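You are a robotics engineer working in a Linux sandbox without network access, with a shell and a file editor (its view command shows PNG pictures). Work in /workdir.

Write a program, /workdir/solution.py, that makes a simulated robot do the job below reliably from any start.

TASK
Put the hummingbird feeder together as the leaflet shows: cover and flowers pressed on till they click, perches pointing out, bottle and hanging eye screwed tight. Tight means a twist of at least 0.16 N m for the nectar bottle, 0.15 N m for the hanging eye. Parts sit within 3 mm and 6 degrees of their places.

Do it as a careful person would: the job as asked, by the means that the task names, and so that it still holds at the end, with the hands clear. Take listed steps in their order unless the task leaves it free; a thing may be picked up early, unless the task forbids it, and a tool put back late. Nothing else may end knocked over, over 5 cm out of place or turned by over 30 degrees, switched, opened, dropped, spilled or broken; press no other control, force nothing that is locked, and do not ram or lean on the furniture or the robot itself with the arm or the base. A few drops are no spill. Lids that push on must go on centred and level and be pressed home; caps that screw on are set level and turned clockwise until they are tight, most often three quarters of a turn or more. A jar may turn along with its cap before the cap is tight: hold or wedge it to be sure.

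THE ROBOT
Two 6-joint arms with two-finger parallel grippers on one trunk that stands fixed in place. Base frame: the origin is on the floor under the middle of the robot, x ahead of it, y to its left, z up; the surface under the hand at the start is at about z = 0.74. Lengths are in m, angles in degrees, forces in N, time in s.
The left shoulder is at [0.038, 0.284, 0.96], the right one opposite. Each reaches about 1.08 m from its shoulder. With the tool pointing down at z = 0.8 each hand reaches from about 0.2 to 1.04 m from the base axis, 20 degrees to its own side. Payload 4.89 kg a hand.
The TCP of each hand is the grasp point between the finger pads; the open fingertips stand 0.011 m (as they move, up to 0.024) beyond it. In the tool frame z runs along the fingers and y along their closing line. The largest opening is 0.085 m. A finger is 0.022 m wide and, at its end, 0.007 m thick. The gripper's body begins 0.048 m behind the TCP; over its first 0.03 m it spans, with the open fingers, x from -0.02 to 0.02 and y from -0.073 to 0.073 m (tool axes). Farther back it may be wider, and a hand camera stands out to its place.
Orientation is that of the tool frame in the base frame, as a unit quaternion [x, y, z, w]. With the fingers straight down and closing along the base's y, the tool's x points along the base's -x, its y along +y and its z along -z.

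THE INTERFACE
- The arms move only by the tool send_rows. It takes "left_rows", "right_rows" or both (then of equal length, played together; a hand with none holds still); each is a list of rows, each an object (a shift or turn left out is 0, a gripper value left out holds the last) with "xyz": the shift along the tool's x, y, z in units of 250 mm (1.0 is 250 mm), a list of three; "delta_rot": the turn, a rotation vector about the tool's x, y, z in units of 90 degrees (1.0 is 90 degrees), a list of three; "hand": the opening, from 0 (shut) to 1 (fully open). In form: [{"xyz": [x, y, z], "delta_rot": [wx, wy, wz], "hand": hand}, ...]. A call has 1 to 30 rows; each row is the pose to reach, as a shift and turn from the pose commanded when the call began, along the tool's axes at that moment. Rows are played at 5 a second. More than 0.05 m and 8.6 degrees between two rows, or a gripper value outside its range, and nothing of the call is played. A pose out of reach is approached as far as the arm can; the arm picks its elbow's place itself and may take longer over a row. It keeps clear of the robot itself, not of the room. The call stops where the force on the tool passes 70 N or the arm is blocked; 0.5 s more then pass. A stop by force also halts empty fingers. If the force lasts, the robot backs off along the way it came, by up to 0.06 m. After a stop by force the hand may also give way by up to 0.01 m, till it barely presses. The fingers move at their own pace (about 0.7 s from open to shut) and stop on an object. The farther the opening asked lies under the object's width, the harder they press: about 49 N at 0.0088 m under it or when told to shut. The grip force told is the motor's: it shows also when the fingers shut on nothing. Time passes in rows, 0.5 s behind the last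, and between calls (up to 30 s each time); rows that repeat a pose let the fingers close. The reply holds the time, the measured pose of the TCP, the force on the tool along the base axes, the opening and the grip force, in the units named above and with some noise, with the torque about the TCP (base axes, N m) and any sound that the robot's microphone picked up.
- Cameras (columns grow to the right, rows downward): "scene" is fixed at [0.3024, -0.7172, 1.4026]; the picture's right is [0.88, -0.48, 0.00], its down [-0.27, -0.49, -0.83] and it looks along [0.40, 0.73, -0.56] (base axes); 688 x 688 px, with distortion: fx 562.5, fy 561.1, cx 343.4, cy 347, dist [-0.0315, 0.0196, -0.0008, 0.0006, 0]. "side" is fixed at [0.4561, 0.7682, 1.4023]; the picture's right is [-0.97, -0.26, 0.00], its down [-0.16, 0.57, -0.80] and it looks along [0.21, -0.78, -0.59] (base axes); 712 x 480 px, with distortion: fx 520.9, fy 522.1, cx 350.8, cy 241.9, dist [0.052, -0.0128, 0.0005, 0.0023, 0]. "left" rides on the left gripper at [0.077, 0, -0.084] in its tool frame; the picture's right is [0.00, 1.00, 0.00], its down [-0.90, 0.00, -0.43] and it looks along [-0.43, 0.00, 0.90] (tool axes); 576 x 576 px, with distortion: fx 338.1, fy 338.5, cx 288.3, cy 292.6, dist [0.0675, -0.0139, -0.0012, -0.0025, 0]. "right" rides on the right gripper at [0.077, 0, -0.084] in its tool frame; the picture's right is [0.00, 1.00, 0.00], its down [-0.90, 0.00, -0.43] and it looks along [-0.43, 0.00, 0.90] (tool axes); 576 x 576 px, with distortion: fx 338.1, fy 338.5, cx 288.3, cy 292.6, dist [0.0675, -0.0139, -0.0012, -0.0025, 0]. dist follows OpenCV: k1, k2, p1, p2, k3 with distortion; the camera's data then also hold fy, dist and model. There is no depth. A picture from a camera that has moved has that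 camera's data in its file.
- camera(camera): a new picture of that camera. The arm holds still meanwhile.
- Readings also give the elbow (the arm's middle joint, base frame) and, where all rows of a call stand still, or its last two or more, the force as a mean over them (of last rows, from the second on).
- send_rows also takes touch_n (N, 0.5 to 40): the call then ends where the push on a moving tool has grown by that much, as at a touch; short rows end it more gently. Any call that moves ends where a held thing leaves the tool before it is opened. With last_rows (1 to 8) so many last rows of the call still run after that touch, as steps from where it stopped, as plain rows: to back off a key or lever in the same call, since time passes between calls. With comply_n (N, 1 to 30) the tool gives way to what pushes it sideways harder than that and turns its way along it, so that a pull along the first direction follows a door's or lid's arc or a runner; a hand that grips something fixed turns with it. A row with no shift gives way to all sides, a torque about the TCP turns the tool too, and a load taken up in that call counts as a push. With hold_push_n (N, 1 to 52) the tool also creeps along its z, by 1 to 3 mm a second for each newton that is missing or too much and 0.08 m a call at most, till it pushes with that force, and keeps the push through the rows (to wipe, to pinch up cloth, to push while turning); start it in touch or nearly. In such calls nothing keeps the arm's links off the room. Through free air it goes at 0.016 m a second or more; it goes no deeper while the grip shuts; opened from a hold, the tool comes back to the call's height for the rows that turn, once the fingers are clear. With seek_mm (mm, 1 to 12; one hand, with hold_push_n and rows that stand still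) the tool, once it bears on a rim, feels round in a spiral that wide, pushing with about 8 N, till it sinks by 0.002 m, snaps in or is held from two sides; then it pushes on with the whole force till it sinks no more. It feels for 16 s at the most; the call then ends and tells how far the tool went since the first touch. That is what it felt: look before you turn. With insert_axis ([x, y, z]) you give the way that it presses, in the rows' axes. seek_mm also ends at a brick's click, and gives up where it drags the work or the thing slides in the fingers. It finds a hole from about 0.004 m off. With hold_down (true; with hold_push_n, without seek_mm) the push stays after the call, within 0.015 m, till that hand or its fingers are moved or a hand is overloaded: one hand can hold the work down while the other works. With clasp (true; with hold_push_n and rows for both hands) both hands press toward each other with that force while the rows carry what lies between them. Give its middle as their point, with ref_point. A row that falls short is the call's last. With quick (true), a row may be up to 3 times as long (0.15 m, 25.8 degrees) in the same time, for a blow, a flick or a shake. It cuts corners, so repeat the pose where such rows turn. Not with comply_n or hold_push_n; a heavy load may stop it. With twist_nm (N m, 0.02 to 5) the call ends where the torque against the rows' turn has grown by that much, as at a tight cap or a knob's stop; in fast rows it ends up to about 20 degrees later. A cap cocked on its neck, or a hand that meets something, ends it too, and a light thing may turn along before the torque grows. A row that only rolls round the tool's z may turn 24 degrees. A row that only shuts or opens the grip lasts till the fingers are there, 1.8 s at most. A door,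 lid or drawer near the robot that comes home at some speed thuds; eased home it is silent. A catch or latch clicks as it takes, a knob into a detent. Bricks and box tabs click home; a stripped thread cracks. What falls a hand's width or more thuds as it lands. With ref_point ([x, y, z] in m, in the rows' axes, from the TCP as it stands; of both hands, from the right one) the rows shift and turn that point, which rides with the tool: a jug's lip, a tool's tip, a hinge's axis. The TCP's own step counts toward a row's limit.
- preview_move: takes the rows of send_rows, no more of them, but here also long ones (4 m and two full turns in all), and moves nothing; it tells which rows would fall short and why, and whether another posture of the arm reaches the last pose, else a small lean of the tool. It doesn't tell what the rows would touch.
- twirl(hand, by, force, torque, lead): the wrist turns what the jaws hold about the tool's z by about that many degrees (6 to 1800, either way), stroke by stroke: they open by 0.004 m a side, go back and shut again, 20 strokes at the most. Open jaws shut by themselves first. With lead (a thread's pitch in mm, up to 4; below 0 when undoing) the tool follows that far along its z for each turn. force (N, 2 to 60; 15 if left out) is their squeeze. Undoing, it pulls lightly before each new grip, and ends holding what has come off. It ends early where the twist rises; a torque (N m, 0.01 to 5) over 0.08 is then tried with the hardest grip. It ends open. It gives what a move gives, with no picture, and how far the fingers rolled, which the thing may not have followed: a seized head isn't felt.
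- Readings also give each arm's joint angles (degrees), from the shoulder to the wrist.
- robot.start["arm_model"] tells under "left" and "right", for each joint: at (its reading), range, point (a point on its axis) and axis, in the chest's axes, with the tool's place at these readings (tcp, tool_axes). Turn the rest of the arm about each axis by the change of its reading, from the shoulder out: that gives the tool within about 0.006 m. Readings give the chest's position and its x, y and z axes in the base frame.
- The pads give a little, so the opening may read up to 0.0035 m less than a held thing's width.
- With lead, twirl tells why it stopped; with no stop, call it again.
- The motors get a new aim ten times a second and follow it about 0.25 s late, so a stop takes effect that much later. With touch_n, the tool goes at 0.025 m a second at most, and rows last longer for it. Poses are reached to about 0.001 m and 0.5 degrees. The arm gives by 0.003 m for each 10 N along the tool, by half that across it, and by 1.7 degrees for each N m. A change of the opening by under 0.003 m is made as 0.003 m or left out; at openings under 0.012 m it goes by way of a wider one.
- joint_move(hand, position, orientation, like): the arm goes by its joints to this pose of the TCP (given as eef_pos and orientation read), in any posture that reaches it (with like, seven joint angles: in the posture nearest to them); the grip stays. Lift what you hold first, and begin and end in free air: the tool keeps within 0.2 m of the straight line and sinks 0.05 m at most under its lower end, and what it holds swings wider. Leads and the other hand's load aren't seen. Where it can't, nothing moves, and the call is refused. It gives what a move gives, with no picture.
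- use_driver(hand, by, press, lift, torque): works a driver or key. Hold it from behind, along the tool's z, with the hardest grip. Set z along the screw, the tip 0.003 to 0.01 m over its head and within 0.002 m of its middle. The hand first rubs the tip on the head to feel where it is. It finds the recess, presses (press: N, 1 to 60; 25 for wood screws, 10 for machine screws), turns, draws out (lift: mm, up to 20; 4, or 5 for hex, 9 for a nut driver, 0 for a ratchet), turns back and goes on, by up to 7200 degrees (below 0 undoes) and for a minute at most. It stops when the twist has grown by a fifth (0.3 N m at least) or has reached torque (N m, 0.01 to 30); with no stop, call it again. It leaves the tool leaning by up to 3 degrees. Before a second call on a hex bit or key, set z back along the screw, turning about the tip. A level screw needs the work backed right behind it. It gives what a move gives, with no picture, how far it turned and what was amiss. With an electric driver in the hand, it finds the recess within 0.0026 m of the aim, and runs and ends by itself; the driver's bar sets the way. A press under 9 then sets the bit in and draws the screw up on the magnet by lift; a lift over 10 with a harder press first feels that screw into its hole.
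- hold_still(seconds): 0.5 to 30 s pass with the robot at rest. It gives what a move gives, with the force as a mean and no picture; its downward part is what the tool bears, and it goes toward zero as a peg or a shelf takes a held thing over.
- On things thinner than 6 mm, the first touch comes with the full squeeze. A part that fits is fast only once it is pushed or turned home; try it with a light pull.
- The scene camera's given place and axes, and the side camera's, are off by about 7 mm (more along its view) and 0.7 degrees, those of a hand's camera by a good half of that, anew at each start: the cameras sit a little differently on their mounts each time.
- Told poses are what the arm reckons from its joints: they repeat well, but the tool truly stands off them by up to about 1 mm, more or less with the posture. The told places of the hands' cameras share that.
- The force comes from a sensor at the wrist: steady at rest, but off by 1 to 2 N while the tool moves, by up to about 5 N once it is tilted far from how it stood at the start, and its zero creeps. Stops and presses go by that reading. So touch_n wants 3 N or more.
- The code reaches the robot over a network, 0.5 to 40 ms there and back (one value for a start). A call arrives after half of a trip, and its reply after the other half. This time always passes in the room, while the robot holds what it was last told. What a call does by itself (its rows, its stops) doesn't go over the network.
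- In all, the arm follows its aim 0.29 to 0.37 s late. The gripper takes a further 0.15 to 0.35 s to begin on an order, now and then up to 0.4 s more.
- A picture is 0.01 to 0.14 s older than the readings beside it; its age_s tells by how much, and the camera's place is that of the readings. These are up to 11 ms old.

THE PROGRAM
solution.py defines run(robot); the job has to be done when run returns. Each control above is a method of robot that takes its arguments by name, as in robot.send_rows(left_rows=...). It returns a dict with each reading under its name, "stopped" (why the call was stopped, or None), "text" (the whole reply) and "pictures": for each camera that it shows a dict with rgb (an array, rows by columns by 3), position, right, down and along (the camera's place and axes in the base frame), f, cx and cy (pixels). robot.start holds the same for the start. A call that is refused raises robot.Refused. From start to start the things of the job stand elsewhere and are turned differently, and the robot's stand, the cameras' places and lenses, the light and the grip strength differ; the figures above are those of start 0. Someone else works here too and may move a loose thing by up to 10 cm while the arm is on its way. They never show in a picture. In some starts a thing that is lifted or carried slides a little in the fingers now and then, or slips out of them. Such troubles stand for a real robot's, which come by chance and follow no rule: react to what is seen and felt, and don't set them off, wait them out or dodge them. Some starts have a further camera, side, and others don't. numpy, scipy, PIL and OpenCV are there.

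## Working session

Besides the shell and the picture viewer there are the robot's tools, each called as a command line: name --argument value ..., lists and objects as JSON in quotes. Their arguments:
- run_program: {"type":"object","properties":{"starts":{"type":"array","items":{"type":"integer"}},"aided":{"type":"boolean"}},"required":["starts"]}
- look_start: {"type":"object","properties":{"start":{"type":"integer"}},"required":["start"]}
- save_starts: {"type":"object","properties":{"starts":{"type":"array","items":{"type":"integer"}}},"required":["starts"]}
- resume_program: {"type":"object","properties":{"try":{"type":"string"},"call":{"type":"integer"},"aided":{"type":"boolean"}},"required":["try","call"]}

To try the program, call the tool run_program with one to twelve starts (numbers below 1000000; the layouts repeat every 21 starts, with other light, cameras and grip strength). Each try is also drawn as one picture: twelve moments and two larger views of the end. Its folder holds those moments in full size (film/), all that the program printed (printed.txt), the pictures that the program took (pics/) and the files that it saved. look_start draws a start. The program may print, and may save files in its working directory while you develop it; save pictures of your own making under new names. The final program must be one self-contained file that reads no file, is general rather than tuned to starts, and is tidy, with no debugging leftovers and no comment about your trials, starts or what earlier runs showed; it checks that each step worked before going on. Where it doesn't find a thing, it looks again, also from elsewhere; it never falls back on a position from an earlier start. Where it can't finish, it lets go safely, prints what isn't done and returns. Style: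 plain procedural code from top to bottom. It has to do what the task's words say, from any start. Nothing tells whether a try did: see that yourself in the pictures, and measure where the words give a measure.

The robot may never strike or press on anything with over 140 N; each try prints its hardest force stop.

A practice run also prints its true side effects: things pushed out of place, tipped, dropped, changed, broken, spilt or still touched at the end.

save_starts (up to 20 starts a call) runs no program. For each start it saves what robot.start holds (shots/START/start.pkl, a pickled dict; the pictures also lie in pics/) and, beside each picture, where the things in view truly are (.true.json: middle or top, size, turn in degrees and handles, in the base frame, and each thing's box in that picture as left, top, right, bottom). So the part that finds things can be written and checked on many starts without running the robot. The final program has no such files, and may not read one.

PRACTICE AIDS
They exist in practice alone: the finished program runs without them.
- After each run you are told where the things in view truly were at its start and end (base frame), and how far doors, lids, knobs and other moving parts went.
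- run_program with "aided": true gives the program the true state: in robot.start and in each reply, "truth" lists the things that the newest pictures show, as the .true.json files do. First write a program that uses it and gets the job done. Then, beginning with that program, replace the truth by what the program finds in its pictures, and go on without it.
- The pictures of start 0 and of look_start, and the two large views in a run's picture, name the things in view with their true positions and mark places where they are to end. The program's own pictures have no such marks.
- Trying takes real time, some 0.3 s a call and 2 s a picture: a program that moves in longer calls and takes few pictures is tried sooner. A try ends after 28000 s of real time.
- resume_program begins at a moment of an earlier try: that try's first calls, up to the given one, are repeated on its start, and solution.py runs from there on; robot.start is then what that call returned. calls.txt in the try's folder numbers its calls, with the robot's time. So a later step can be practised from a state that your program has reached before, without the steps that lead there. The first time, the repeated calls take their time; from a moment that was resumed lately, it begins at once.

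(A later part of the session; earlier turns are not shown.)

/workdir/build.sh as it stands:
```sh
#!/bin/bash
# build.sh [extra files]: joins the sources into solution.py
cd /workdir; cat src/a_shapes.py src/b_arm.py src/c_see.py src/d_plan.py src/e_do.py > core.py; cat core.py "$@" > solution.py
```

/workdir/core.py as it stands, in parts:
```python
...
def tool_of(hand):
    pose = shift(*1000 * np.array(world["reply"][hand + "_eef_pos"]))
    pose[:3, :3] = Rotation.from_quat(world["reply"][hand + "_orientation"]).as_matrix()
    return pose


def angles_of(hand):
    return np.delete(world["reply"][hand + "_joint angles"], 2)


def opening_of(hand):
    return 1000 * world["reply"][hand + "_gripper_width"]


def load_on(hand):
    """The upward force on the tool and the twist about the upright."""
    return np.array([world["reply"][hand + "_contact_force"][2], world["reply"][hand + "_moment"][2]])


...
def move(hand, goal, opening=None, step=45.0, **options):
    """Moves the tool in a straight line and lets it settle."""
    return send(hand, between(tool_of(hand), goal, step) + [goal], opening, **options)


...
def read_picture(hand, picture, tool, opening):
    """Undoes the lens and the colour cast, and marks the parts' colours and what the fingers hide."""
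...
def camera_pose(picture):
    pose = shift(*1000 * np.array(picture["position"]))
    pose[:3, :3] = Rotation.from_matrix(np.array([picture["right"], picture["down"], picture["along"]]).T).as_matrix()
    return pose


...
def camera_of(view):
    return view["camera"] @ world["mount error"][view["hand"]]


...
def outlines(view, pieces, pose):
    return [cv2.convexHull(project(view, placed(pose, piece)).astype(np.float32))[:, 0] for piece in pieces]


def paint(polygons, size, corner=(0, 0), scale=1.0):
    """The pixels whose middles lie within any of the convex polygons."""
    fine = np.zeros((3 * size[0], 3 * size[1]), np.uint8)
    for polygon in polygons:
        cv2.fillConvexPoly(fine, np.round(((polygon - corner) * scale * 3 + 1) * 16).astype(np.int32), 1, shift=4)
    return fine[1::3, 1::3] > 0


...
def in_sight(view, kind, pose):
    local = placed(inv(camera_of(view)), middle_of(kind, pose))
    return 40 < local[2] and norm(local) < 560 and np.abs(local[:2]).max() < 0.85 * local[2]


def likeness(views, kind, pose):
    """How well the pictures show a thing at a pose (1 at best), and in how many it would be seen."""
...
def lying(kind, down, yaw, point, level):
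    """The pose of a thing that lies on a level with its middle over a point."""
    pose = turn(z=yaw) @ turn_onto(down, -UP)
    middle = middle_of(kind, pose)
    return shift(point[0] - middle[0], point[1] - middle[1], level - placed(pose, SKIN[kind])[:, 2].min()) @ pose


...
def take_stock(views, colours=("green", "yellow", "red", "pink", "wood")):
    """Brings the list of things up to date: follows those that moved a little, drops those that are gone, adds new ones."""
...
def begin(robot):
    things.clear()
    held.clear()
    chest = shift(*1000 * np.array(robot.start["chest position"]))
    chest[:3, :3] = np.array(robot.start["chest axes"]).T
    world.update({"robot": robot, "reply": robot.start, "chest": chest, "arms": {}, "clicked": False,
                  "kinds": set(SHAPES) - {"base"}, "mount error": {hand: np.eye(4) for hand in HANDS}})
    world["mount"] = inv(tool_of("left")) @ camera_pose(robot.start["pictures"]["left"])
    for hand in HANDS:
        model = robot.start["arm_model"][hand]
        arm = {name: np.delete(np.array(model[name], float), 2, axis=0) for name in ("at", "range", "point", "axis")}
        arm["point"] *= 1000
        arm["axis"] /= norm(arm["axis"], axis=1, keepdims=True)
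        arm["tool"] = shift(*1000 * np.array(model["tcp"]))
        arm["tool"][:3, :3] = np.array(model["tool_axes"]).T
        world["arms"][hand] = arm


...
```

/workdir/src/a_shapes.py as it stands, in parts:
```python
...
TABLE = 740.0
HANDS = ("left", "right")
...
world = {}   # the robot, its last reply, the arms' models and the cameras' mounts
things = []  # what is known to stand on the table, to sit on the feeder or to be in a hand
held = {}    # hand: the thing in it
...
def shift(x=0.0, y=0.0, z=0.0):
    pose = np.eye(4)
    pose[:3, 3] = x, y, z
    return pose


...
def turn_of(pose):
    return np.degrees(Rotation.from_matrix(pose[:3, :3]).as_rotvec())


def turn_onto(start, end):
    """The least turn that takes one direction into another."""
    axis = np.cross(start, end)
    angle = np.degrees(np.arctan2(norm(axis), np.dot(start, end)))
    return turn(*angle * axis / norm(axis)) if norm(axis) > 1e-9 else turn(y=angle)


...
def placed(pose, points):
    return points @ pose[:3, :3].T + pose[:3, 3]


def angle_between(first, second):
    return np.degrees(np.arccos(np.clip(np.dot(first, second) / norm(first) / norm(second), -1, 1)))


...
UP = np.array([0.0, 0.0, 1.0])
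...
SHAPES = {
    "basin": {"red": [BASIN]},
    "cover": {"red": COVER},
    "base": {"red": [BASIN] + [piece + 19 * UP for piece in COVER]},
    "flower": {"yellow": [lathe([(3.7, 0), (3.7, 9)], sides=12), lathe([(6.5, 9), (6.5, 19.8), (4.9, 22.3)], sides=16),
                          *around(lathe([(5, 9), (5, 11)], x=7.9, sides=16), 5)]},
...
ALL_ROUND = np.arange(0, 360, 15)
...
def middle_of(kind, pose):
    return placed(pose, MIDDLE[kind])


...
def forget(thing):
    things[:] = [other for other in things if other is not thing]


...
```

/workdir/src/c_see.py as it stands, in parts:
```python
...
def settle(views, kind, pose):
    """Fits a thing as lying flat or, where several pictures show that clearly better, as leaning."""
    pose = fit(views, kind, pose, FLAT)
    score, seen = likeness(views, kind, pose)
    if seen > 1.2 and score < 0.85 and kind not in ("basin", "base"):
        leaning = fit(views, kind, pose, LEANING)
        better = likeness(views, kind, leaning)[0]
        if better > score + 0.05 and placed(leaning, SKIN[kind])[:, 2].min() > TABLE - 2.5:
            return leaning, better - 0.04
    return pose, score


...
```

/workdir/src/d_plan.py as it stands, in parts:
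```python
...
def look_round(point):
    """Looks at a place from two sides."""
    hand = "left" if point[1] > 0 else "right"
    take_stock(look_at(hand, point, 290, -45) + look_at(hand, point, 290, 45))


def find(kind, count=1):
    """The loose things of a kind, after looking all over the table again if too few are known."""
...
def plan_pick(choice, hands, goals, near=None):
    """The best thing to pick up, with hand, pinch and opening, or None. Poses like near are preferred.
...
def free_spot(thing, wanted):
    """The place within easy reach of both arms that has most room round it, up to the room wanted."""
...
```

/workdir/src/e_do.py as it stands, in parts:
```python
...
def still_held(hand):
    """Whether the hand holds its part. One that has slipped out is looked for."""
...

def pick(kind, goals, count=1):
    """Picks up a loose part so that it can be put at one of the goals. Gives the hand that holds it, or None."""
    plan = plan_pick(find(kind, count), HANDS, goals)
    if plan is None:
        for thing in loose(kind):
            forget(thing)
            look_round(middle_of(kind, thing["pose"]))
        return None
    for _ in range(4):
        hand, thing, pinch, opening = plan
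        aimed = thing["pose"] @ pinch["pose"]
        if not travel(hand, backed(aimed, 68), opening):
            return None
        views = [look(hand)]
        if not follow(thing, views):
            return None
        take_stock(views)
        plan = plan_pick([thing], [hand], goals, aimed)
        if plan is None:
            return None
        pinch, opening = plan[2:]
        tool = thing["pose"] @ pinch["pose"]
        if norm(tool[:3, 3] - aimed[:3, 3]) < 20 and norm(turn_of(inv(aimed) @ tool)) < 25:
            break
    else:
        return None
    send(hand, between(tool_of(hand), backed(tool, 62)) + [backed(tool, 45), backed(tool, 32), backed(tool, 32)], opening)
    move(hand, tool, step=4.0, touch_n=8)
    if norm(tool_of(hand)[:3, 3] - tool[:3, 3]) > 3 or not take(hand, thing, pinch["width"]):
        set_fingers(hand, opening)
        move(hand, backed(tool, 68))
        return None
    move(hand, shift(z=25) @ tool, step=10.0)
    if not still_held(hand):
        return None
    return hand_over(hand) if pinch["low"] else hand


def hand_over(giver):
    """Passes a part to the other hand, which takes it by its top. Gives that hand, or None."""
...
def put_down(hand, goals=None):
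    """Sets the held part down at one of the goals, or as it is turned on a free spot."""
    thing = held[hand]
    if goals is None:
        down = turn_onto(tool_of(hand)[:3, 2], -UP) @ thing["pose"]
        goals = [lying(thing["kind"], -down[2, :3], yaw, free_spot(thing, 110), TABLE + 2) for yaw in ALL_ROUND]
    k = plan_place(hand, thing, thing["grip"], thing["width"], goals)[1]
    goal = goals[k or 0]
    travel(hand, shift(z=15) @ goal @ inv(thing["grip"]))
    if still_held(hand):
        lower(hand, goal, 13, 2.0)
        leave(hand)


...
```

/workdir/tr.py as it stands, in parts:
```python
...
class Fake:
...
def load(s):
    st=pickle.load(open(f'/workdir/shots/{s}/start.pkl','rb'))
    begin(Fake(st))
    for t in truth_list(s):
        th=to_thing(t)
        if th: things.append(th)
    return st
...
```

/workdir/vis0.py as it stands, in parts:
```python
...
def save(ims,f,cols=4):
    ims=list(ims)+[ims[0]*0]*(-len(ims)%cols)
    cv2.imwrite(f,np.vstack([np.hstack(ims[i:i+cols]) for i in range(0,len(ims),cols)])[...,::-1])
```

```bash
cd /workdir && python3 - <<'EOF'
p='src/e_do.py'; s=open(p).read()
old=s[s.index('def pick('):s.index('    for _ in range(4):\n        hand, thing, pinch, opening = plan')]
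new='''def pick(kind, goals, count=1):
    """Picks up a loose part so that it can be put at one of the goals. Gives the hand that holds it, or None.

    A part that lies too far off or too awkwardly for that is carried to a free spot instead.
    """
    choice = find(kind, count)
    plan = plan_pick(choice, HANDS, goals)
    if plan is None:
        goals = []
        plan = plan_pick(choice, HANDS, goals)
    if plan is None:
        for thing in choice:
            forget(thing)
            look_round(middle_of(kind, thing["pose"]))
        return None
'''
s=s.replace(old,new)
s=s.replace('''    move(hand, shift(z=25) @ tool, step=10.0)
    if not still_held(hand):
        return None
    return hand_over(hand) if pinch["low"] else hand
''','''    thing["lay"] = -thing["pose"][2, :3]
    move(hand, shift(z=25) @ tool, step=10.0)
    if not goals:
        put_down(hand)
    if not still_held(hand):
        return None
    return hand_over(hand) if pinch["low"] else hand
''')
s=s.replace('''        down = turn_onto(tool_of(hand)[:3, 2], -UP) @ thing["pose"]
        goals = [lying(thing["kind"], -down[2, :3], yaw, free_spot(thing, 110), TABLE + 2) for yaw in ALL_ROUND]
''','''        spot = free_spot(thing, 110)
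        goals = [lying(thing["kind"], down, yaw, spot, TABLE) for down in (thing["lay"], -UP) for yaw in ALL_ROUND]
''')
s=s.replace('"""Sets the held part down at one of the goals, or as it is turned on a free spot."""','"""Sets the held part down at one of the goals, or on a free spot, as it lay before or upright."""')
open(p,'w').write(s)
EOF
cat > dbg.py <<'EOF'


# ================================================================ debugging harness
import pickle, time, copy, traceback
DBG = {"n": 0, "depth": 0, "views": [], "calls": [], "states": {}, "truth": {}, "t0": time.process_time()}
np.set_printoptions(precision=1, suppress=True, linewidth=200)
NAMES = {'nectar basin': 'basin', 'feeder cover': 'cover', 'feeding flower': 'flower', 'perch': 'perch', 'nectar bottle': 'bottle',
         'ant moat': 'moat', 'hanging eye': 'eye', 'flower holder': 'flower holder', 'bottle holder': 'bottle holder'}


def say(*a):
    print(f"[{DBG['n']}|{world['reply']['clock']:.0f}s]" + " " * DBG["depth"], *a)


def brief(x):
    if isinstance(x, dict) and "kind" in x:
        return f"<{x['kind']} {middle_of(x['kind'], x['pose'])} z{np.round(x['pose'][:3, 2], 2).tolist()}>"
    if isinstance(x, dict) and "width" in x:
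        return f"pinch(w{x['width']:.0f} low{int(x['low'])} l{x['lean']:.0f})"
    if isinstance(x, np.ndarray):
        return str(x[:3, 3]) if x.shape == (4, 4) else str(x)
    if isinstance(x, (list, tuple)):
        return "(" + " ".join(brief(y) for y in x) + ")" if len(x) <= 4 and not (x and isinstance(x[0], dict) and "rgb" in x[0]) else f"#{len(x)}"
    if isinstance(x, float):
        return f"{x:.2f}"
    return str(x)


def versus(thing):
    kind = thing["kind"]
    truth = [t for t in DBG["truth"] if NAMES.get(t["name"]) == ("basin" if kind == "base" else kind)]
    if not truth:
        return ""
    mine = placed(thing["pose"], 14 * UP) if kind == "base" else middle_of(kind, thing["pose"])
    t = min(truth, key=lambda t: norm(np.array(t["centre"]) * 1000 - mine))
    return f" err{mine - np.array(t['centre']) * 1000} tilt{t['tilt']} yaw{t['yaw']}"


class Spy:
    def __init__(self, robot):
        self.robot, self.start, self.Refused = robot, robot.start, robot.Refused

    def __getattr__(self, name):
        def call(**kw):
            reply = getattr(self.robot, name)(**kw)
            DBG["n"] += 1
            if reply.get("truth"):
                DBG["truth"] = reply["truth"]
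            if name == "camera":
                hand = kw["camera"]
                DBG["views"].append({"n": DBG["n"], "hand": hand, "tool": tool_of(hand) if hand in HANDS else None, "opening": opening_of(hand) if hand in HANDS else None,
                                     "truth": reply.get("truth"), "things": copy.deepcopy(things), "error": copy.deepcopy(world["mount error"]),
                                     "kinds": set(world["kinds"]), "stack": [f.name for f in traceback.extract_stack()[-14:-2] if f.name not in ("inner", "<listcomp>")]})
            else:
                DBG["calls"].append({"n": DBG["n"], "kw": kw, "reply": {k: v for k, v in reply.items() if k not in ("pictures", "truth")}})
                notes = [l for l in reply["text"].splitlines() if not l.startswith(("left_", "right_", "clock", "chest"))]
                if (reply["stopped"] and "touch_n" not in kw and "twist_nm" not in kw) or any("heard" in l for l in notes):
                    say("   !!", reply["stopped"], [l for l in notes if "heard" in l])
            return reply
        return call


def trace(name, before=False, after=None):
    plain = globals()[name]

    def inner(*a, **k):
        if before:
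            say(name, *map(brief, a))
            DBG["depth"] += 1
        try:
            out = plain(*a, **k)
        finally:
            DBG["depth"] -= before
        say(("/" + name) if before else name + " " + " ".join(map(brief, a)), "->", brief(out), after(*a) if after else "")
        return out
    globals()[name] = inner


def snapshot():
    DBG["states"][DBG["n"]] = copy.deepcopy(({k: v for k, v in world.items() if k not in ("robot", "reply")}, things, held))


def listing(*a):
    return "".join(f"\n        {brief(t)} {t.get('score', 0):.2f}{versus(t)}" for t in things)


for name in ("pick", "hand_over", "put_down", "insert", "press_home", "screw_tight", "sits_right", "site_basin", "survey", "look_round"):
    trace(name, True)
trace("calibrate", True, lambda h: f"{world['mount error'][h][:3, 3]} {np.round(turn_of(world['mount error'][h]), 2).tolist()}")
trace("plan_pick")
trace("follow", False, lambda t, v: f"like{np.round(likeness(v, t['kind'], t['pose']), 2).tolist()}" + versus(t))
trace("take", False, lambda h, t, w: f"opening {opening_of(h):.1f}")
trace("add", False, lambda t: f"{t['score']:.2f}" + versus(t))
trace("forget")
trace("lower", False, lambda h, *a: f"load{np.round(load_on(h), 2).tolist()}")
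trace("screw_by", False, lambda h, *a: f"load{np.round(load_on(h), 3).tolist()} z{tool_of(h)[2, 3]:.1f} roll{angles_of(h)[5]:.0f}")
plain_measure = measure_grip


def measure_grip(hand, views):
    old = held[hand]["grip"]
    plain_measure(hand, views)
    t = held[hand]
    say("measure_grip", t["kind"], "moved", middle_of(t["kind"], t["grip"]) - middle_of(t["kind"], old), turn_of(t["grip"] @ inv(old)),
        np.round(likeness(views, t["kind"], t["pose"]), 2).tolist(), versus(t))


plain_mount, plain_run, plain_begin = mount, run, begin


def mount(kind):
    snapshot()
    say("=== MOUNT", kind, f"cpu {time.process_time() - DBG['t0']:.0f}", listing() if kind == "cover" else "")
    plain_mount(kind)


def run(robot):
    try:
        plain_run(Spy(robot))
        say("end", f"cpu {time.process_time() - DBG['t0']:.0f}")
    finally:
        pickle.dump({k: DBG[k] for k in ("views", "calls", "states")} | {"start": {k: v for k, v in robot.start.items()}}, open("meta.pkl", "wb"))
EOF
./build.sh dbg.py; python3 -c "import solution"; cat > v2.py <<'EOF'
import sys,time
from tr import *
for s in map(int,sys.argv[1:]):
    st=load(s); true=list(things); things.clear()
    t=time.time()
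    views=[read_picture(h,st['pictures'][h],tool_of(h),85.) for h in HANDS]
    take_stock(views)
    print(s,f'{time.time()-t:.1f}s')
    for th in things:
        m=middle_of(th['kind'],th['pose'])
        o=min(true,key=lambda o:norm(middle_of(o['kind'],o['pose'])-m))
        print('   ',th['kind'],m.round(),f"{th['score']:.2f}",o['kind'] if o['kind']!=th['kind'] else '',(m-middle_of(o['kind'],o['pose'])).round(1), round(angle_between(th['pose'][:3,2],o['pose'][:3,2])), round(angle_between(th['pose'][:3,0],o['pose'][:3,0])) if th['kind']=='perch' else '')
    print('    missed',[(o['kind'],middle_of(o['kind'],o['pose']).round().tolist()) for o in true if any(in_sight(v,o['kind'],o['pose']) for v in views) and all(norm(middle_of(o['kind'],o['pose'])-middle_of(th['kind'],th['pose']))>15 for th in things)])
EOF
python3 v2.py 0 1 2
```

```text
0 1.8s
    perch [586. 344. 754.] 0.80  [-1.2 -0.9 -0. ] 0 0
    perch [689.  79. 754.] 0.72  [-3.1 -0.9 -0. ] 0 0
    cover [735. 211. 754.] 0.96  [-1.9 -0.9  0. ] 0 
    perch [ 618. -157.  754.] 0.84  [ 0.5  5.9 -0. ] 0 0
    eye [ 843. -152.  747.] 0.84  [-0.3  4.1 -0. ] 0 
    flower [ 650. -225.  751.] 0.86  [ 0.6  5.5 -0. ] 0 
    flower [ 841. -365.  751.] 0.77  [-1.5  4.8 -0. ] 0 
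    flower [ 867. -307.  751.] 0.77  [-2.3  3.7 -0.5] 120 
    cover [711. -23. 773.] 0.83 basin [-3.8  3.9 18.8] 3 
    flower holder [ 754. -261.  747.] 0.97  [-1.4  3.6 -0. ] 0 
    missed [('basin', [715.0, -27.0, 754.0]), ('flower', [861.0, -89.0, 751.0]), ('bottle', [897.0, -245.0, 768.0])]
1 2.4s
    perch [693. 314. 754.] 0.70  [-3.1  5.1 -0. ] 0 0
    perch [718. 399. 754.] 0.69  [-5.   4.6 -0. ] 0 1
    perch [748. 184. 754.] 0.69  [-3.7  8.  -0. ] 0 0
    eye [ 847. -151.  747.] 0.87  [ 0.2  0.5 -0. ] 1 
    flower [ 591. -191.  751.] 0.84  [ 3.1 -0.9 -0. ] 0 
    flower [ 814. -209.  751.] 0.78  [ 0.8  1.1 -0. ] 0 
    flower [ 821. -275.  751.] 0.78  [ 1.9  1.8 -0. ] 0 
    basin [872. -24. 754.] 0.95  [-1.5 -1.2 -0. ] 0 
    moat [ 931. -335.  748.] 0.91  [ 1.9  1.7 -0. ] 0 
    bottle [709. -35. 768.] 0.76  [-0.9  0.4 -0. ] 2 
    flower holder [ 756. -216.  747.] 0.95  [ 0.7 -0.7 -0.1] 0 
    bottle holder [ 940. -160.  753.] 0.93  [-0.3 -0.1  0. ] 0 
    missed [('perch', [719.0, 85.0, 754.0]), ('cover', [909.0, 184.0, 754.0]), ('flower', [992.0, -71.0, 751.0])]
2 2.5s
    perch [553. 251. 754.] 0.83  [-0.2  0.6  0. ] 0 0
    perch [591.   1. 754.] 0.83  [-0.3 -1.9 -0. ] 0 0
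    perch [615. 131. 754.] 0.83  [ 0.9  0.  -0. ] 0 0
    perch [811. 292. 754.] 0.85  [2.9 0.8 0. ] 0 0
    flower [698.  38. 751.] 0.87  [ 1.6 -0.9 -0. ] 0 
    cover [834. 155. 754.] 0.92  [ 3.  -0.5  0.1] 0 
    eye [ 834. -179.  747.] 0.82  [-4.7 -7.3 -0. ] 1 
    flower [777.  23. 751.] 0.78  [-4.5 -7.9 -0. ] 0 
    flower [ 825. -259.  751.] 0.77  [-3.7 -5.9 -0. ] 0 
    moat [ 874. -424.  748.] 0.97  [-3.5 -6.9 -0. ] 0 
    flower holder [ 751. -272.  747.] 0.94  [-3.7 -7.  -0.1] 0 
    bottle holder [ 933. -218.  753.] 0.92  [-4.3 -7.   0. ] 0 
    missed [('basin', [878.0, -37.0, 754.0]), ('flower', [774.0, -444.0, 751.0]), ('bottle', [999.0, -170.0, 768.0])]
```

```bash
cd /workdir && sed -i 's/kind not in ("basin", "base"):$/kind not in ("basin", "cover", "base"):/' src/c_see.py && grep -n '"basin", "cover", "base"' src/*.py && ./build.sh dbg.py
```

```text
src/c_see.py:211:    if seen > 1.2 and score < 0.85 and kind not in ("basin", "cover", "base"):
```

run_program --starts '[0]' --aided true

```text
start 0: the program ran to its end; ended at 134 s after 89 calls; force stops 0; side effects: none; picture: runs/021_start0/film.png
truly, at the start (base frame, m): nectar basin middle [0.715, -0.027, 0.754], turned 3.0 degrees; perch middle [0.617, -0.163, 0.754], turned -125.0 degrees; perch middle [0.692, 0.08, 0.754], turned -19.0 degrees; perch middle [0.587, 0.345, 0.754], turned 158.0 degrees; perch middle [0.886, 0.312, 0.754], turned 180.0 degrees; ant moat middle [0.903, 0.077, 0.748], turned 119.0 degrees; feeder cover middle [0.737, 0.212, 0.754], turned -87.0 degrees; feeding flower middle [0.861, -0.089, 0.751], turned 107.0 degrees; feeding flower middle [0.869, -0.311, 0.751], turned 94.0 degrees; feeding flower middle [0.843, -0.37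, 0.751], turned 21.0 degrees; feeding flower middle [0.649, -0.23, 0.751], turned 84.0 degrees; nectar bottle middle [0.897, -0.245, 0.768], turned -68.0 degrees; hanging eye middle [0.843, -0.156, 0.747], turned 140.0 degrees; flower holder middle [0.755, -0.265, 0.747], turned -90.0 degrees
truly, at the end (base frame, m): nectar basin middle [0.715, -0.027, 0.754], turned 3.0 degrees; perch middle [0.617, -0.163, 0.754], turned -125.0 degrees; perch middle [0.692, 0.08, 0.754], turned -19.0 degrees; perch middle [0.587, 0.345, 0.754], turned 158.0 degrees; perch middle [0.886, 0.312, 0.754], turned 180.0 degrees; ant moat middle [0.903, 0.077, 0.748], turned 119.0 degrees; feeder cover middle [0.737, 0.212, 0.754], turned -87.0 degrees; feeding flower middle [0.861, -0.089, 0.751], turned 107.0 degrees; feeding flower middle [0.869, -0.311, 0.751], turned 94.0 degrees; feeding flower middle [0.843, -0.37, 0.751], turned 21.0 degrees; feeding flower middle [0.649, -0.23, 0.751], turned 84.0 degrees; nectar bottle middle [0.897, -0.245, 0.768], turned -68.0 degrees; hanging eye middle [0.843, -0.156, 0.747], turned 140.0 degrees; flower holder middle [0.755, -0.265, 0.747], turned -90.0 degrees
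.0, 1.0]> -> True 0.93 err[-1.3 -1.3  0.1] tilt0 yaw-87.0
[18|23s] add <moat [900.8  74.8 748.2] z[0.0, -0.0, 1.0]> -> True 0.93 err[-2.2 -2.2  0.2] tilt0 yaw119.0
[18|23s] add <basin [712.8 -27.4 754. ] z[-0.0, 0.0, 1.0]> -> True 0.98 err[-2.2 -0.4 -0. ] tilt0 yaw3.0
[18|23s] add <moat [1085.4 -204.1  748.2] z[0.0, -0.0, 1.0]> -> True 0.58 err[ 182.4 -281.1    0.2] tilt0 yaw119.0
[18|23s] calibrate right
[26|36s] /calibrate -> None [-0.2 -1.6  0.7] [0.0, -0.45, -0.57]
[26|36s] calibrate left
[35|52s] /calibrate -> None [-0.7  0.2  4.4] [-0.16, 0.04, -0.19]
[35|52s] add <perch [588.6 342.9 753.6] z[-0.0, 0.0, 1.0]> -> True 0.78 err[ 1.6 -2.1 -0.4] tilt0 yaw158.0
[35|52s] add <perch [690.4  79.6 753.9] z[-0.0, 0.0, 1.0]> -> True 0.70 err[-1.6 -0.4 -0.1] tilt0 yaw-19.0
[35|52s] add <perch [886.5 310.5 753.5] z[-0.0, 0.0, 1.0]> -> True 0.77 err[ 0.5 -1.5 -0.5] tilt0 yaw180.0
[35|52s] add <cover [737.9 210.9 753.3] z[-0.0, -0.0, 1.0]> -> True 0.91 err[ 0.9 -1.1 -0.7] tilt0 yaw-87.0
[35|52s] add <moat [902.8  76.6 748.1] z[0.0, 0.0, 1.0]> -> True 0.89 err[-0.2 -0.4  0.1] tilt0 yaw119.0
[35|52s] add <eye [ 841.5 -155.9  746.8] z[0.63, 0.76, -0.14]> -> True 0.81 err[-1.5  0.1 -0.2] tilt98 yaw140.0
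[35|52s] add <flower [860.  -89.  750.9] z[-0.0, 0.0, 1.0]> -> True 0.74 err[-1.  -0.  -0.1] tilt0 yaw107.0
[35|52s] add <cover [719.9 -23.7 754.1] z[-0.0, -0.0, 1.0]> -> True 0.77 err[ -17.1 -235.7    0.1] tilt0 yaw-87.0
[35|52s] add <bottle holder [ 966.1 -169.9  752.3] z[0.0, 0.0, 1.0]> -> True 0.90
[35|52s] add <perch [ 615.9 -162.3  754. ] z[-0.0, -0.0, 1.0]> -> True 0.79 err[-1.1  0.7  0. ] tilt0 yaw-125.0
[35|52s] add <flower holder [ 752.7 -266.   746.3] z[0.0, -0.01, 1.0]> -> True 0.83 err[-2.3 -1.  -0.7] tilt0 yaw-90.0
[35|52s] add <flower [ 648.  -229.   751.1] z[-0.0, 0.0, 1.0]> -> True 0.82 err[-1.   1.   0.1] tilt0 yaw84.0
[35|52s] add <flower [ 842.7 -369.4  750.9] z[-0.0, 0.0, 1.0]> -> True 0.74 err[-0.3  0.6 -0.1] tilt0 yaw21.0
[35|52s] add <flower [ 868.5 -310.5  750.9] z[-0.0, 0.0, 1.0]> -> True 0.82 err[-0.5  0.5 -0.1] tilt0 yaw94.0
[35|52s] add <bottle [ 896.1 -243.8  768. ] z[0.36, -0.93, 0.0]> -> True 0.68 err[-0.9  1.2  0. ] tilt90 yaw-68.0
[35|52s] site_basin
[35|52s]  survey 0
[52|81s]  /survey -> #8 
[52|81s]  survey 50
[70|106s]  /survey -> #8 
[70|106s]  survey -50
[88|131s]  /survey -> #8 
Stopped: no basin is to be seen. Not mounted: cover, flower, flower, flower, flower, perch, perch, perch, perch, bottle, moat, eye.
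[89|134s] end cpu 13
```

```bash
cd /workdir; cat runs/021_start0/printed.txt | cut -c1-200; ls runs/021_start0 runs/021_start0/pics | head -20
```

```text
[0|0s] survey
[18|23s] /survey -> #8 
[18|23s] add <cover [735.7 210.7 754.1] z[-0.0, 0.0, 1.0]> -> True 0.93 err[-1.3 -1.3  0.1] tilt0 yaw-87.0
[18|23s] add <moat [900.8  74.8 748.2] z[0.0, -0.0, 1.0]> -> True 0.93 err[-2.2 -2.2  0.2] tilt0 yaw119.0
[18|23s] add <basin [712.8 -27.4 754. ] z[-0.0, 0.0, 1.0]> -> True 0.98 err[-2.2 -0.4 -0. ] tilt0 yaw3.0
[18|23s] add <moat [1085.4 -204.1  748.2] z[0.0, -0.0, 1.0]> -> True 0.58 err[ 182.4 -281.1    0.2] tilt0 yaw119.0
[18|23s] calibrate right
[26|36s] /calibrate -> None [-0.2 -1.6  0.7] [0.0, -0.45, -0.57]
[26|36s] calibrate left
[35|52s] /calibrate -> None [-0.7  0.2  4.4] [-0.16, 0.04, -0.19]
[35|52s] add <perch [588.6 342.9 753.6] z[-0.0, 0.0, 1.0]> -> True 0.78 err[ 1.6 -2.1 -0.4] tilt0 yaw158.0
[35|52s] add <perch [690.4  79.6 753.9] z[-0.0, 0.0, 1.0]> -> True 0.70 err[-1.6 -0.4 -0.1] tilt0 yaw-19.0
[35|52s] add <perch [886.5 310.5 753.5] z[-0.0, 0.0, 1.0]> -> True 0.77 err[ 0.5 -1.5 -0.5] tilt0 yaw180.0
[35|52s] add <cover [737.9 210.9 753.3] z[-0.0, -0.0, 1.0]> -> True 0.91 err[ 0.9 -1.1 -0.7] tilt0 yaw-87.0
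[35|52s] add <moat [902.8  76.6 748.1] z[0.0, 0.0, 1.0]> -> True 0.89 err[-0.2 -0.4  0.1] tilt0 yaw119.0
[35|52s] add <eye [ 841.5 -155.9  746.8] z[0.63, 0.76, -0.14]> -> True 0.81 err[-1.5  0.1 -0.2] tilt98 yaw140.0
[35|52s] add <flower [860.  -89.  750.9] z[-0.0, 0.0, 1.0]> -> True 0.74 err[-1.  -0.  -0.1] tilt0 yaw107.0
[35|52s] add <cover [719.9 -23.7 754.1] z[-0.0, -0.0, 1.0]> -> True 0.77 err[ -17.1 -235.7    0.1] tilt0 yaw-87.0
[35|52s] add <bottle holder [ 966.1 -169.9  752.3] z[0.0, 0.0, 1.0]> -> True 0.90
[35|52s] add <perch [ 615.9 -162.3  754. ] z[-0.0, -0.0, 1.0]> -> True 0.79 err[-1.1  0.7  0. ] tilt0 yaw-125.0
[35|52s] add <flower holder [ 752.7 -266.   746.3] z[0.0, -0.01, 1.0]> -> True 0.83 err[-2.3 -1.  -0.7] tilt0 yaw-90.0
[35|52s] add <flower [ 648.  -229.   751.1] z[-0.0, 0.0, 1.0]> -> True 0.82 err[-1.   1.   0.1] tilt0 yaw84.0
[35|52s] add <flower [ 842.7 -369.4  750.9] z[-0.0, 0.0, 1.0]> -> True 0.74 err[-0.3  0.6 -0.1] tilt0 yaw21.0
[35|52s] add <flower [ 868.5 -310.5  750.9] z[-0.0, 0.0, 1.0]> -> True 0.82 err[-0.5  0.5 -0.1] tilt0 yaw94.0
[35|52s] add <bottle [ 896.1 -243.8  768. ] z[0.36, -0.93, 0.0]> -> True 0.68 err[-0.9  1.2  0. ] tilt90 yaw-68.0
[35|52s] site_basin
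[35|52s]  survey 0
[52|81s]  /survey -> #8 
[52|81s]  survey 50
[70|106s]  /survey -> #8 
[70|106s]  survey -50
[88|131s]  /survey -> #8 
Stopped: no basin is to be seen. Not mounted: cover, flower, flower, flower, flower, perch, perch, perch, perch, bottle, moat, eye.
[89|134s] end cpu 13
runs/021_start0:
calls.txt
film
film.png
meta.pkl
pics
printed.txt
solution.py

runs/021_start0/pics:
000_left.json
000_left.png
000_right.json
000_right.png
000_scene.json
000_scene.png
000_side.json
000_side.png
003_left.json
003_left.png
```

```bash
cd /workdir && cat > rp.py <<'EOF'
# replay helpers
import glob,json,pickle,copy,numpy as np
from PIL import Image
from tr import *
def meta(n):
    d=glob.glob(f'/workdir/runs/{n:03d}_start*')[0]
    m=pickle.load(open(d+'/meta.pkl','rb')); m['dir']=d
    if 'arm_model' in m['start']: begin(Fake(m['start']))
    return m
def picture(m,v):
    f=f"{m['dir']}/pics/{v['n']:03d}_{v['hand']}"
    p=json.load(open(f+'.json')); p['rgb']=np.array(Image.open(f+'.png').convert('RGB'))
    return p
def view(m,v,state=False):
    if isinstance(v,int): v=[x for x in m['views'] if x['n']==v][0]
    if state:
        things[:]=copy.deepcopy(v['things']); world['mount error']=copy.deepcopy(v['error']); world['kinds']=set(v['kinds'])
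    out=read_picture(v['hand'],picture(m,v),v['tool'],v['opening']); out['n']=v['n']; out['truth']=v['truth']
    return out
def draw(v,ths=None,crop=None,zoom=1):
    im=np.clip(v['rgb'],0,255).astype(np.uint8)
    x0,y0,x1,y1=crop or (0,0,im.shape[1],im.shape[0])
    im=cv2.resize(im[y0:y1,x0:x1],None,fx=zoom,fy=zoom,interpolation=cv2.INTER_CUBIC)
    for t in (things if ths is None else ths):
        if placed(inv(camera_of(v)),t['pose'][:3,3])[2]<40: continue
        for c,pieces in SHAPES[t['kind']].items():
            m=paint([(p-(x0,y0)+.5)*zoom-.5 for p in outlines(v,pieces,t['pose'])],im.shape[:2]).astype(np.uint8)
            cv2.drawContours(im,cv2.findContours(m,cv2.RETR_EXTERNAL,cv2.CHAIN_APPROX_NONE)[0],-1,(0,0,255),1)
    cv2.putText(im,str(v.get('n','')),(4,16),0,.5,(255,0,255),1)
    return im
def sheet(ims,name,cols=4,size=None):
    if size: ims=[cv2.resize(i,(size,size),interpolation=cv2.INTER_AREA) for i in ims]
    h=max(i.shape[0] for i in ims);w=max(i.shape[1] for i in ims)
    out=np.zeros((h*((len(ims)+cols-1)//cols),w*min(cols,len(ims)),3),np.uint8)
    for k,i in enumerate(ims): out[k//cols*h:k//cols*h+i.shape[0],k%cols*w:k%cols*w+i.shape[1]]=i
    Image.fromarray(out).save('/workdir/v/'+name+'.png')
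EOF
python3 - <<'EOF'
from rp import *
m=meta(21)
view(m,m['views'][17],True)
vs=[view(m,v) for v in m['views'][:8]]
sheet([draw(v) for v in vs],'a',4,400)
EOF
```

```text
Traceback (most recent call last):
  File "<stdin>", line 3, in <module>
  File "/workdir/rp.py", line 18, in view
    out=read_picture(v['hand'],picture(m,v),v['tool'],v['opening']); out['n']=v['n']; out['truth']=v['truth']
                               ~~~~~~~^^^^^
  File "/workdir/rp.py", line 12, in picture
    p=json.load(open(f+'.json')); p['rgb']=np.array(Image.open(f+'.png').convert('RGB'))
                ~~~~^^^^^^^^^^^
FileNotFoundError: [Errno 2] No such file or directory: '/workdir/runs/021_start0/pics/039_left.json'
```

View /workdir/v/a.png

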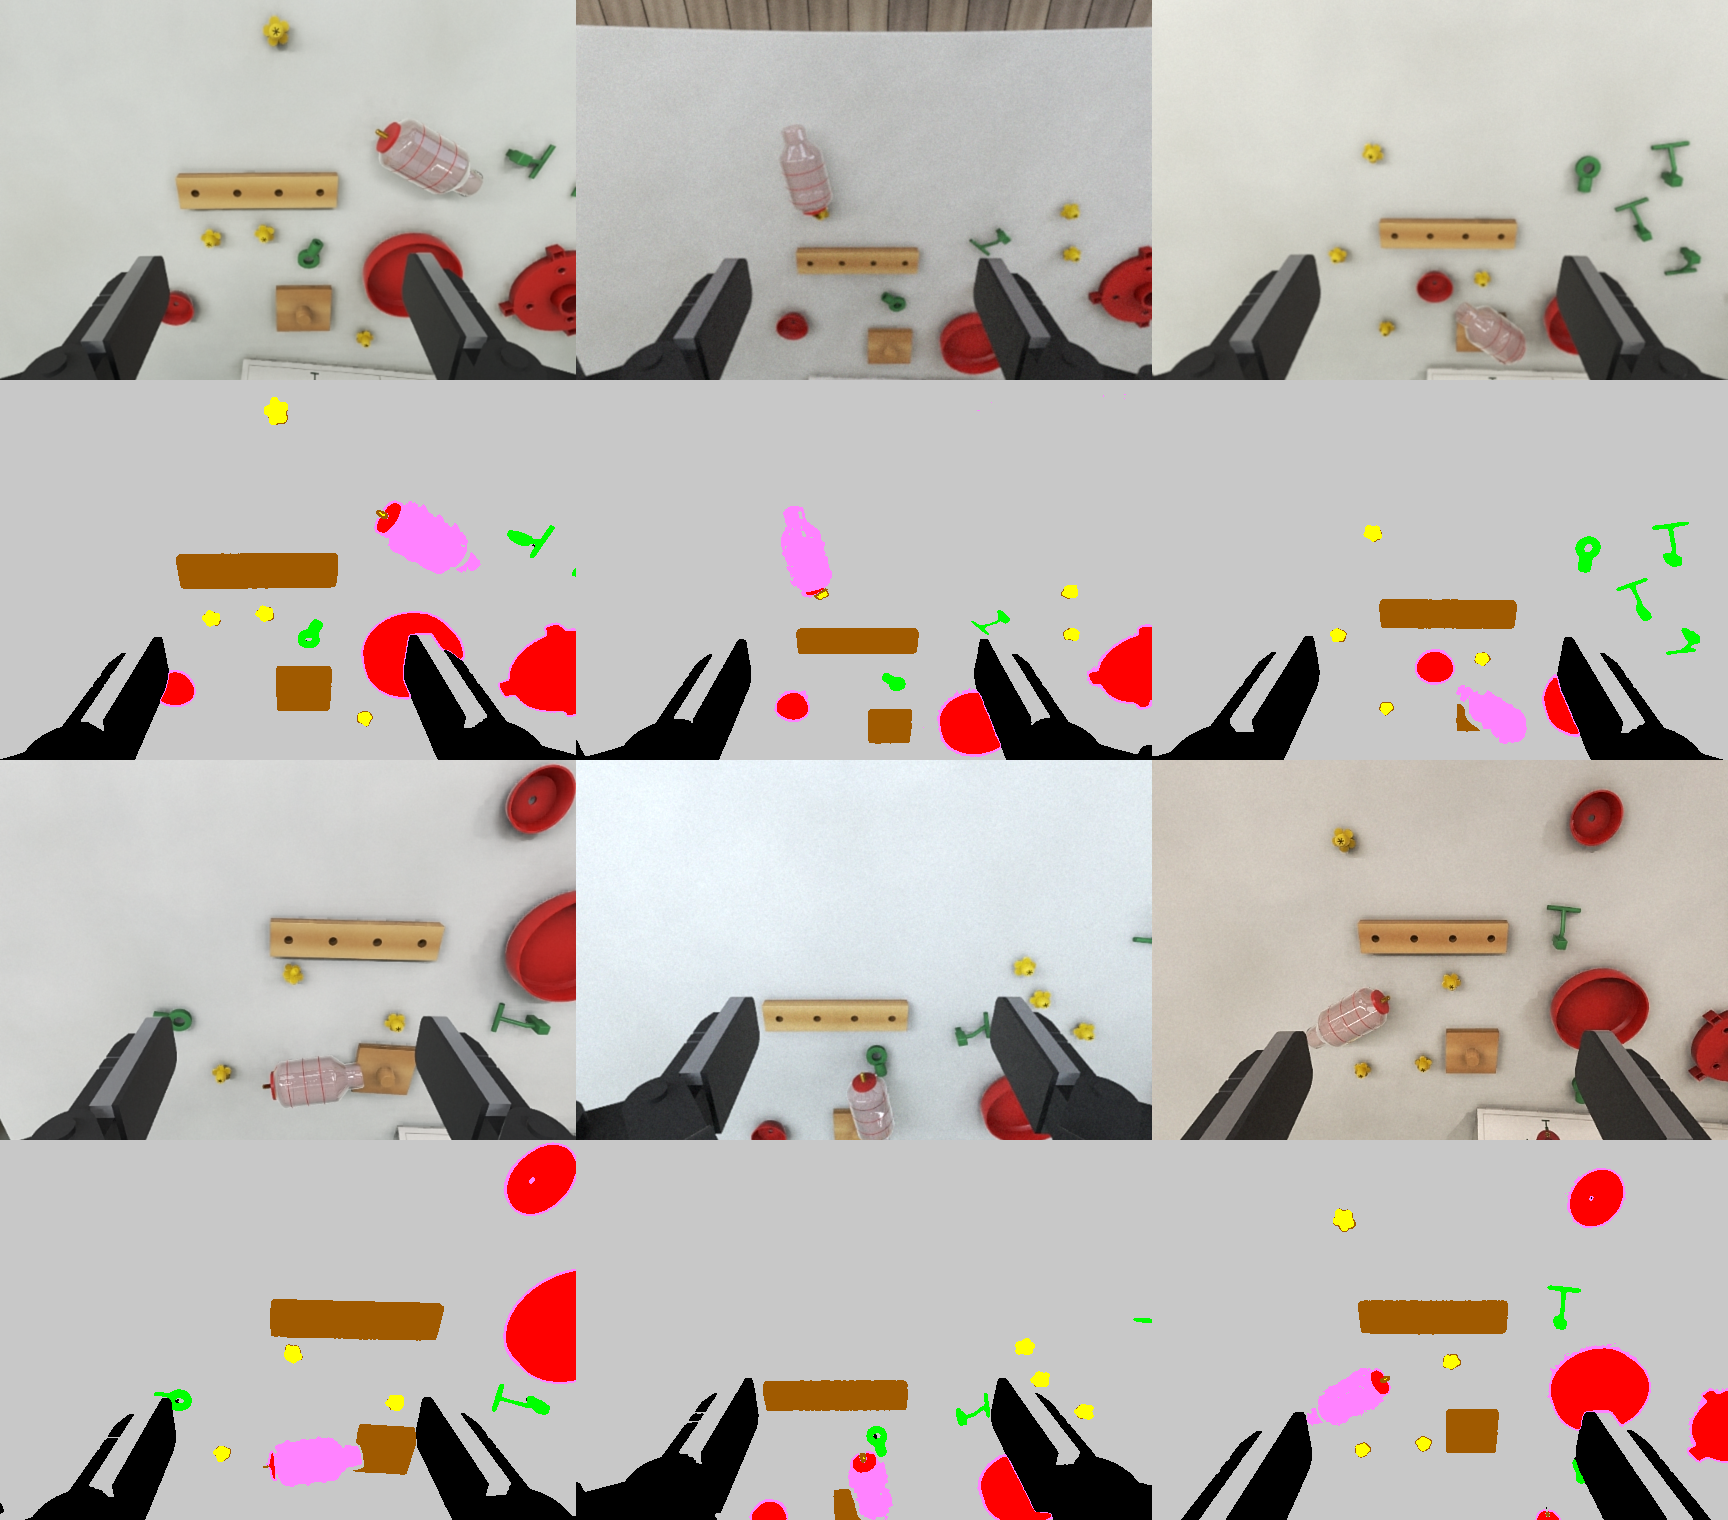

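```bash
cd /workdir && ls runs/021_start0/pics | grep png | tr '\n' ' '; python3 - <<'EOF'
from rp import *
m=meta(21)
print([(v['n'],v['hand'][0]) for v in m['views']])
EOF
grep -c camera runs/021_start0/calls.txt
```

```text
000_left.png 000_right.png 000_scene.png 000_side.png 003_left.png 006_left.png 008_left.png 010_left.png 014_right.png 016_right.png 019_right.png 021_right.png 024_right.png 026_right.png 029_right.png 031_right.png 035_left.png 038_left.png 040_left.png 043_left.png 046_left.png 048_left.png 050_left.png 053_left.png 056_right.png 059_right.png 061_right.png 063_right.png 067_left.png 069_left.png 072_left.png 074_left.png 078_right.png 080_right.png 083_right.png 085_right.png 089_left.png 091_left.png 094_left.png 096_left.png 100_right.png 102_right.png 104_right.png 107_right.png [(3, 'l'), (5, 'l'), (7, 'l'), (9, 'l'), (12, 'r'), (14, 'r'), (16, 'r'), (18, 'r'), (20, 'r'), (22, 'r'), (24, 'r'), (26, 'r'), (29, 'l'), (31, 'l'), (33, 'l'), (35, 'l'), (37, 'l'), (39, 'l'), (41, 'l'), (43, 'l'), (46, 'r'), (48, 'r'), (50, 'r'), (52, 'r'), (55, 'l'), (57, 'l'), (59, 'l'), (61, 'l'), (64, 'r'), (66, 'r'), (68, 'r'), (70, 'r'), (73, 'l'), (75, 'l'), (77, 'l'), (79, 'l'), (82, 'r'), (84, 'r'), (86, 'r'), (88, 'r')]
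40
```

```bash
cd /workdir && python3 - <<'EOF'
s=open('rp.py').read()
s=s.replace('''    if 'arm_model' in m['start']''','''    files=sorted((f[:-4] for f in glob.glob(d+'/pics/*.png')),key=lambda f:int(f.split('/')[-1].split('_')[0]))
    for v,f in zip(m['views'],files[len(files)-len(m['views']):]): v['file']=f; assert f.endswith(v['hand'])
    if 'arm_model' in m['start']''')
s=s.replace('''f=f"{m['dir']}/pics/{v['n']:03d}_{v['hand']}"''','''f=v['file']''')
open('rp.py','w').write(s)
EOF
python3 - <<'EOF'
from rp import *
m=meta(21)
view(m,m['views'][17],True)
vs=[view(m,v) for v in m['views'][:8]]
sheet([draw(v) for v in vs],'a',4,400)
EOF
```

```text
(no output)
```

View /workdir/v/a.png

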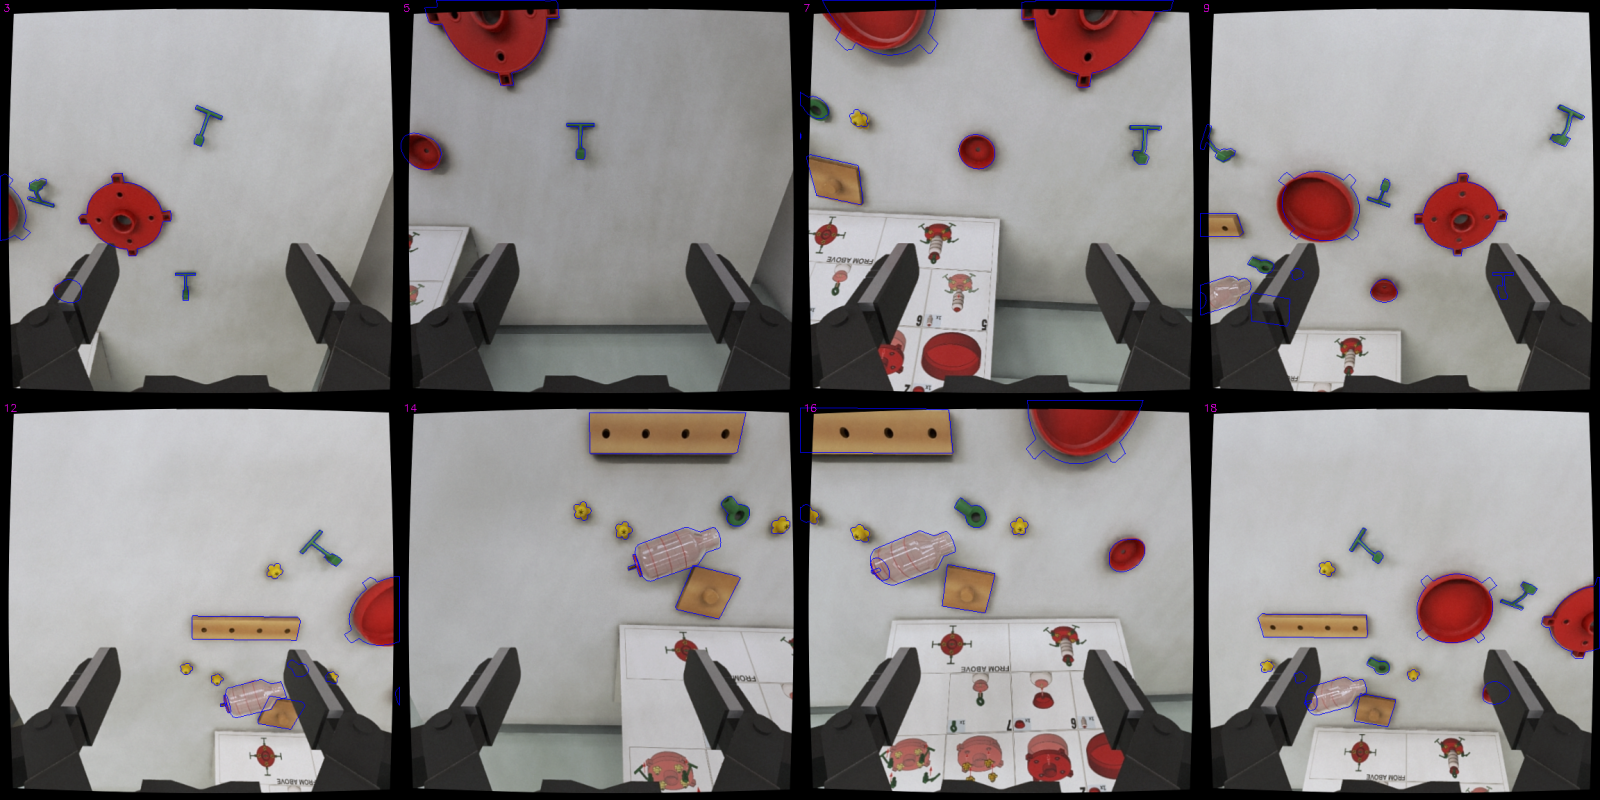

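```bash
cd /workdir && python3 - <<'EOF'
from rp import *
ims=[]
for s in range(21):
    st=pickle.load(open(f'shots/{s}/start.pkl','rb'))
    p=st['pictures']['scene']
    # top-down rectification on the table plane
    xs=np.arange(800,1300,2.);ys=np.arange(-500,300,2.)
    X,Y=np.meshgrid(xs,ys[::-1]);P=np.stack([X,Y,np.full_like(X,740)],-1)
    L=placed(inv(camera_pose(p)),P)
    u=p['cx']+p['f']*L[...,0]/L[...,2];v=p['cy']+p['fy']*L[...,1]/L[...,2]
    im=cv2.remap(p['rgb'],u.astype(np.float32),v.astype(np.float32),cv2.INTER_LINEAR)
    for x in (1000,1050,1100): im[::6,int((x-800)/2)]=(0,0,255)
    for y in (-400,-200,0,200): im[int((298-y)/2),::6]=(0,0,255)
    cv2.putText(im,str(s),(4,16),0,.6,(255,0,255),2)
    ims.append(im)
sheet(ims,'a',7)
EOF
```

```text
(no output)
```

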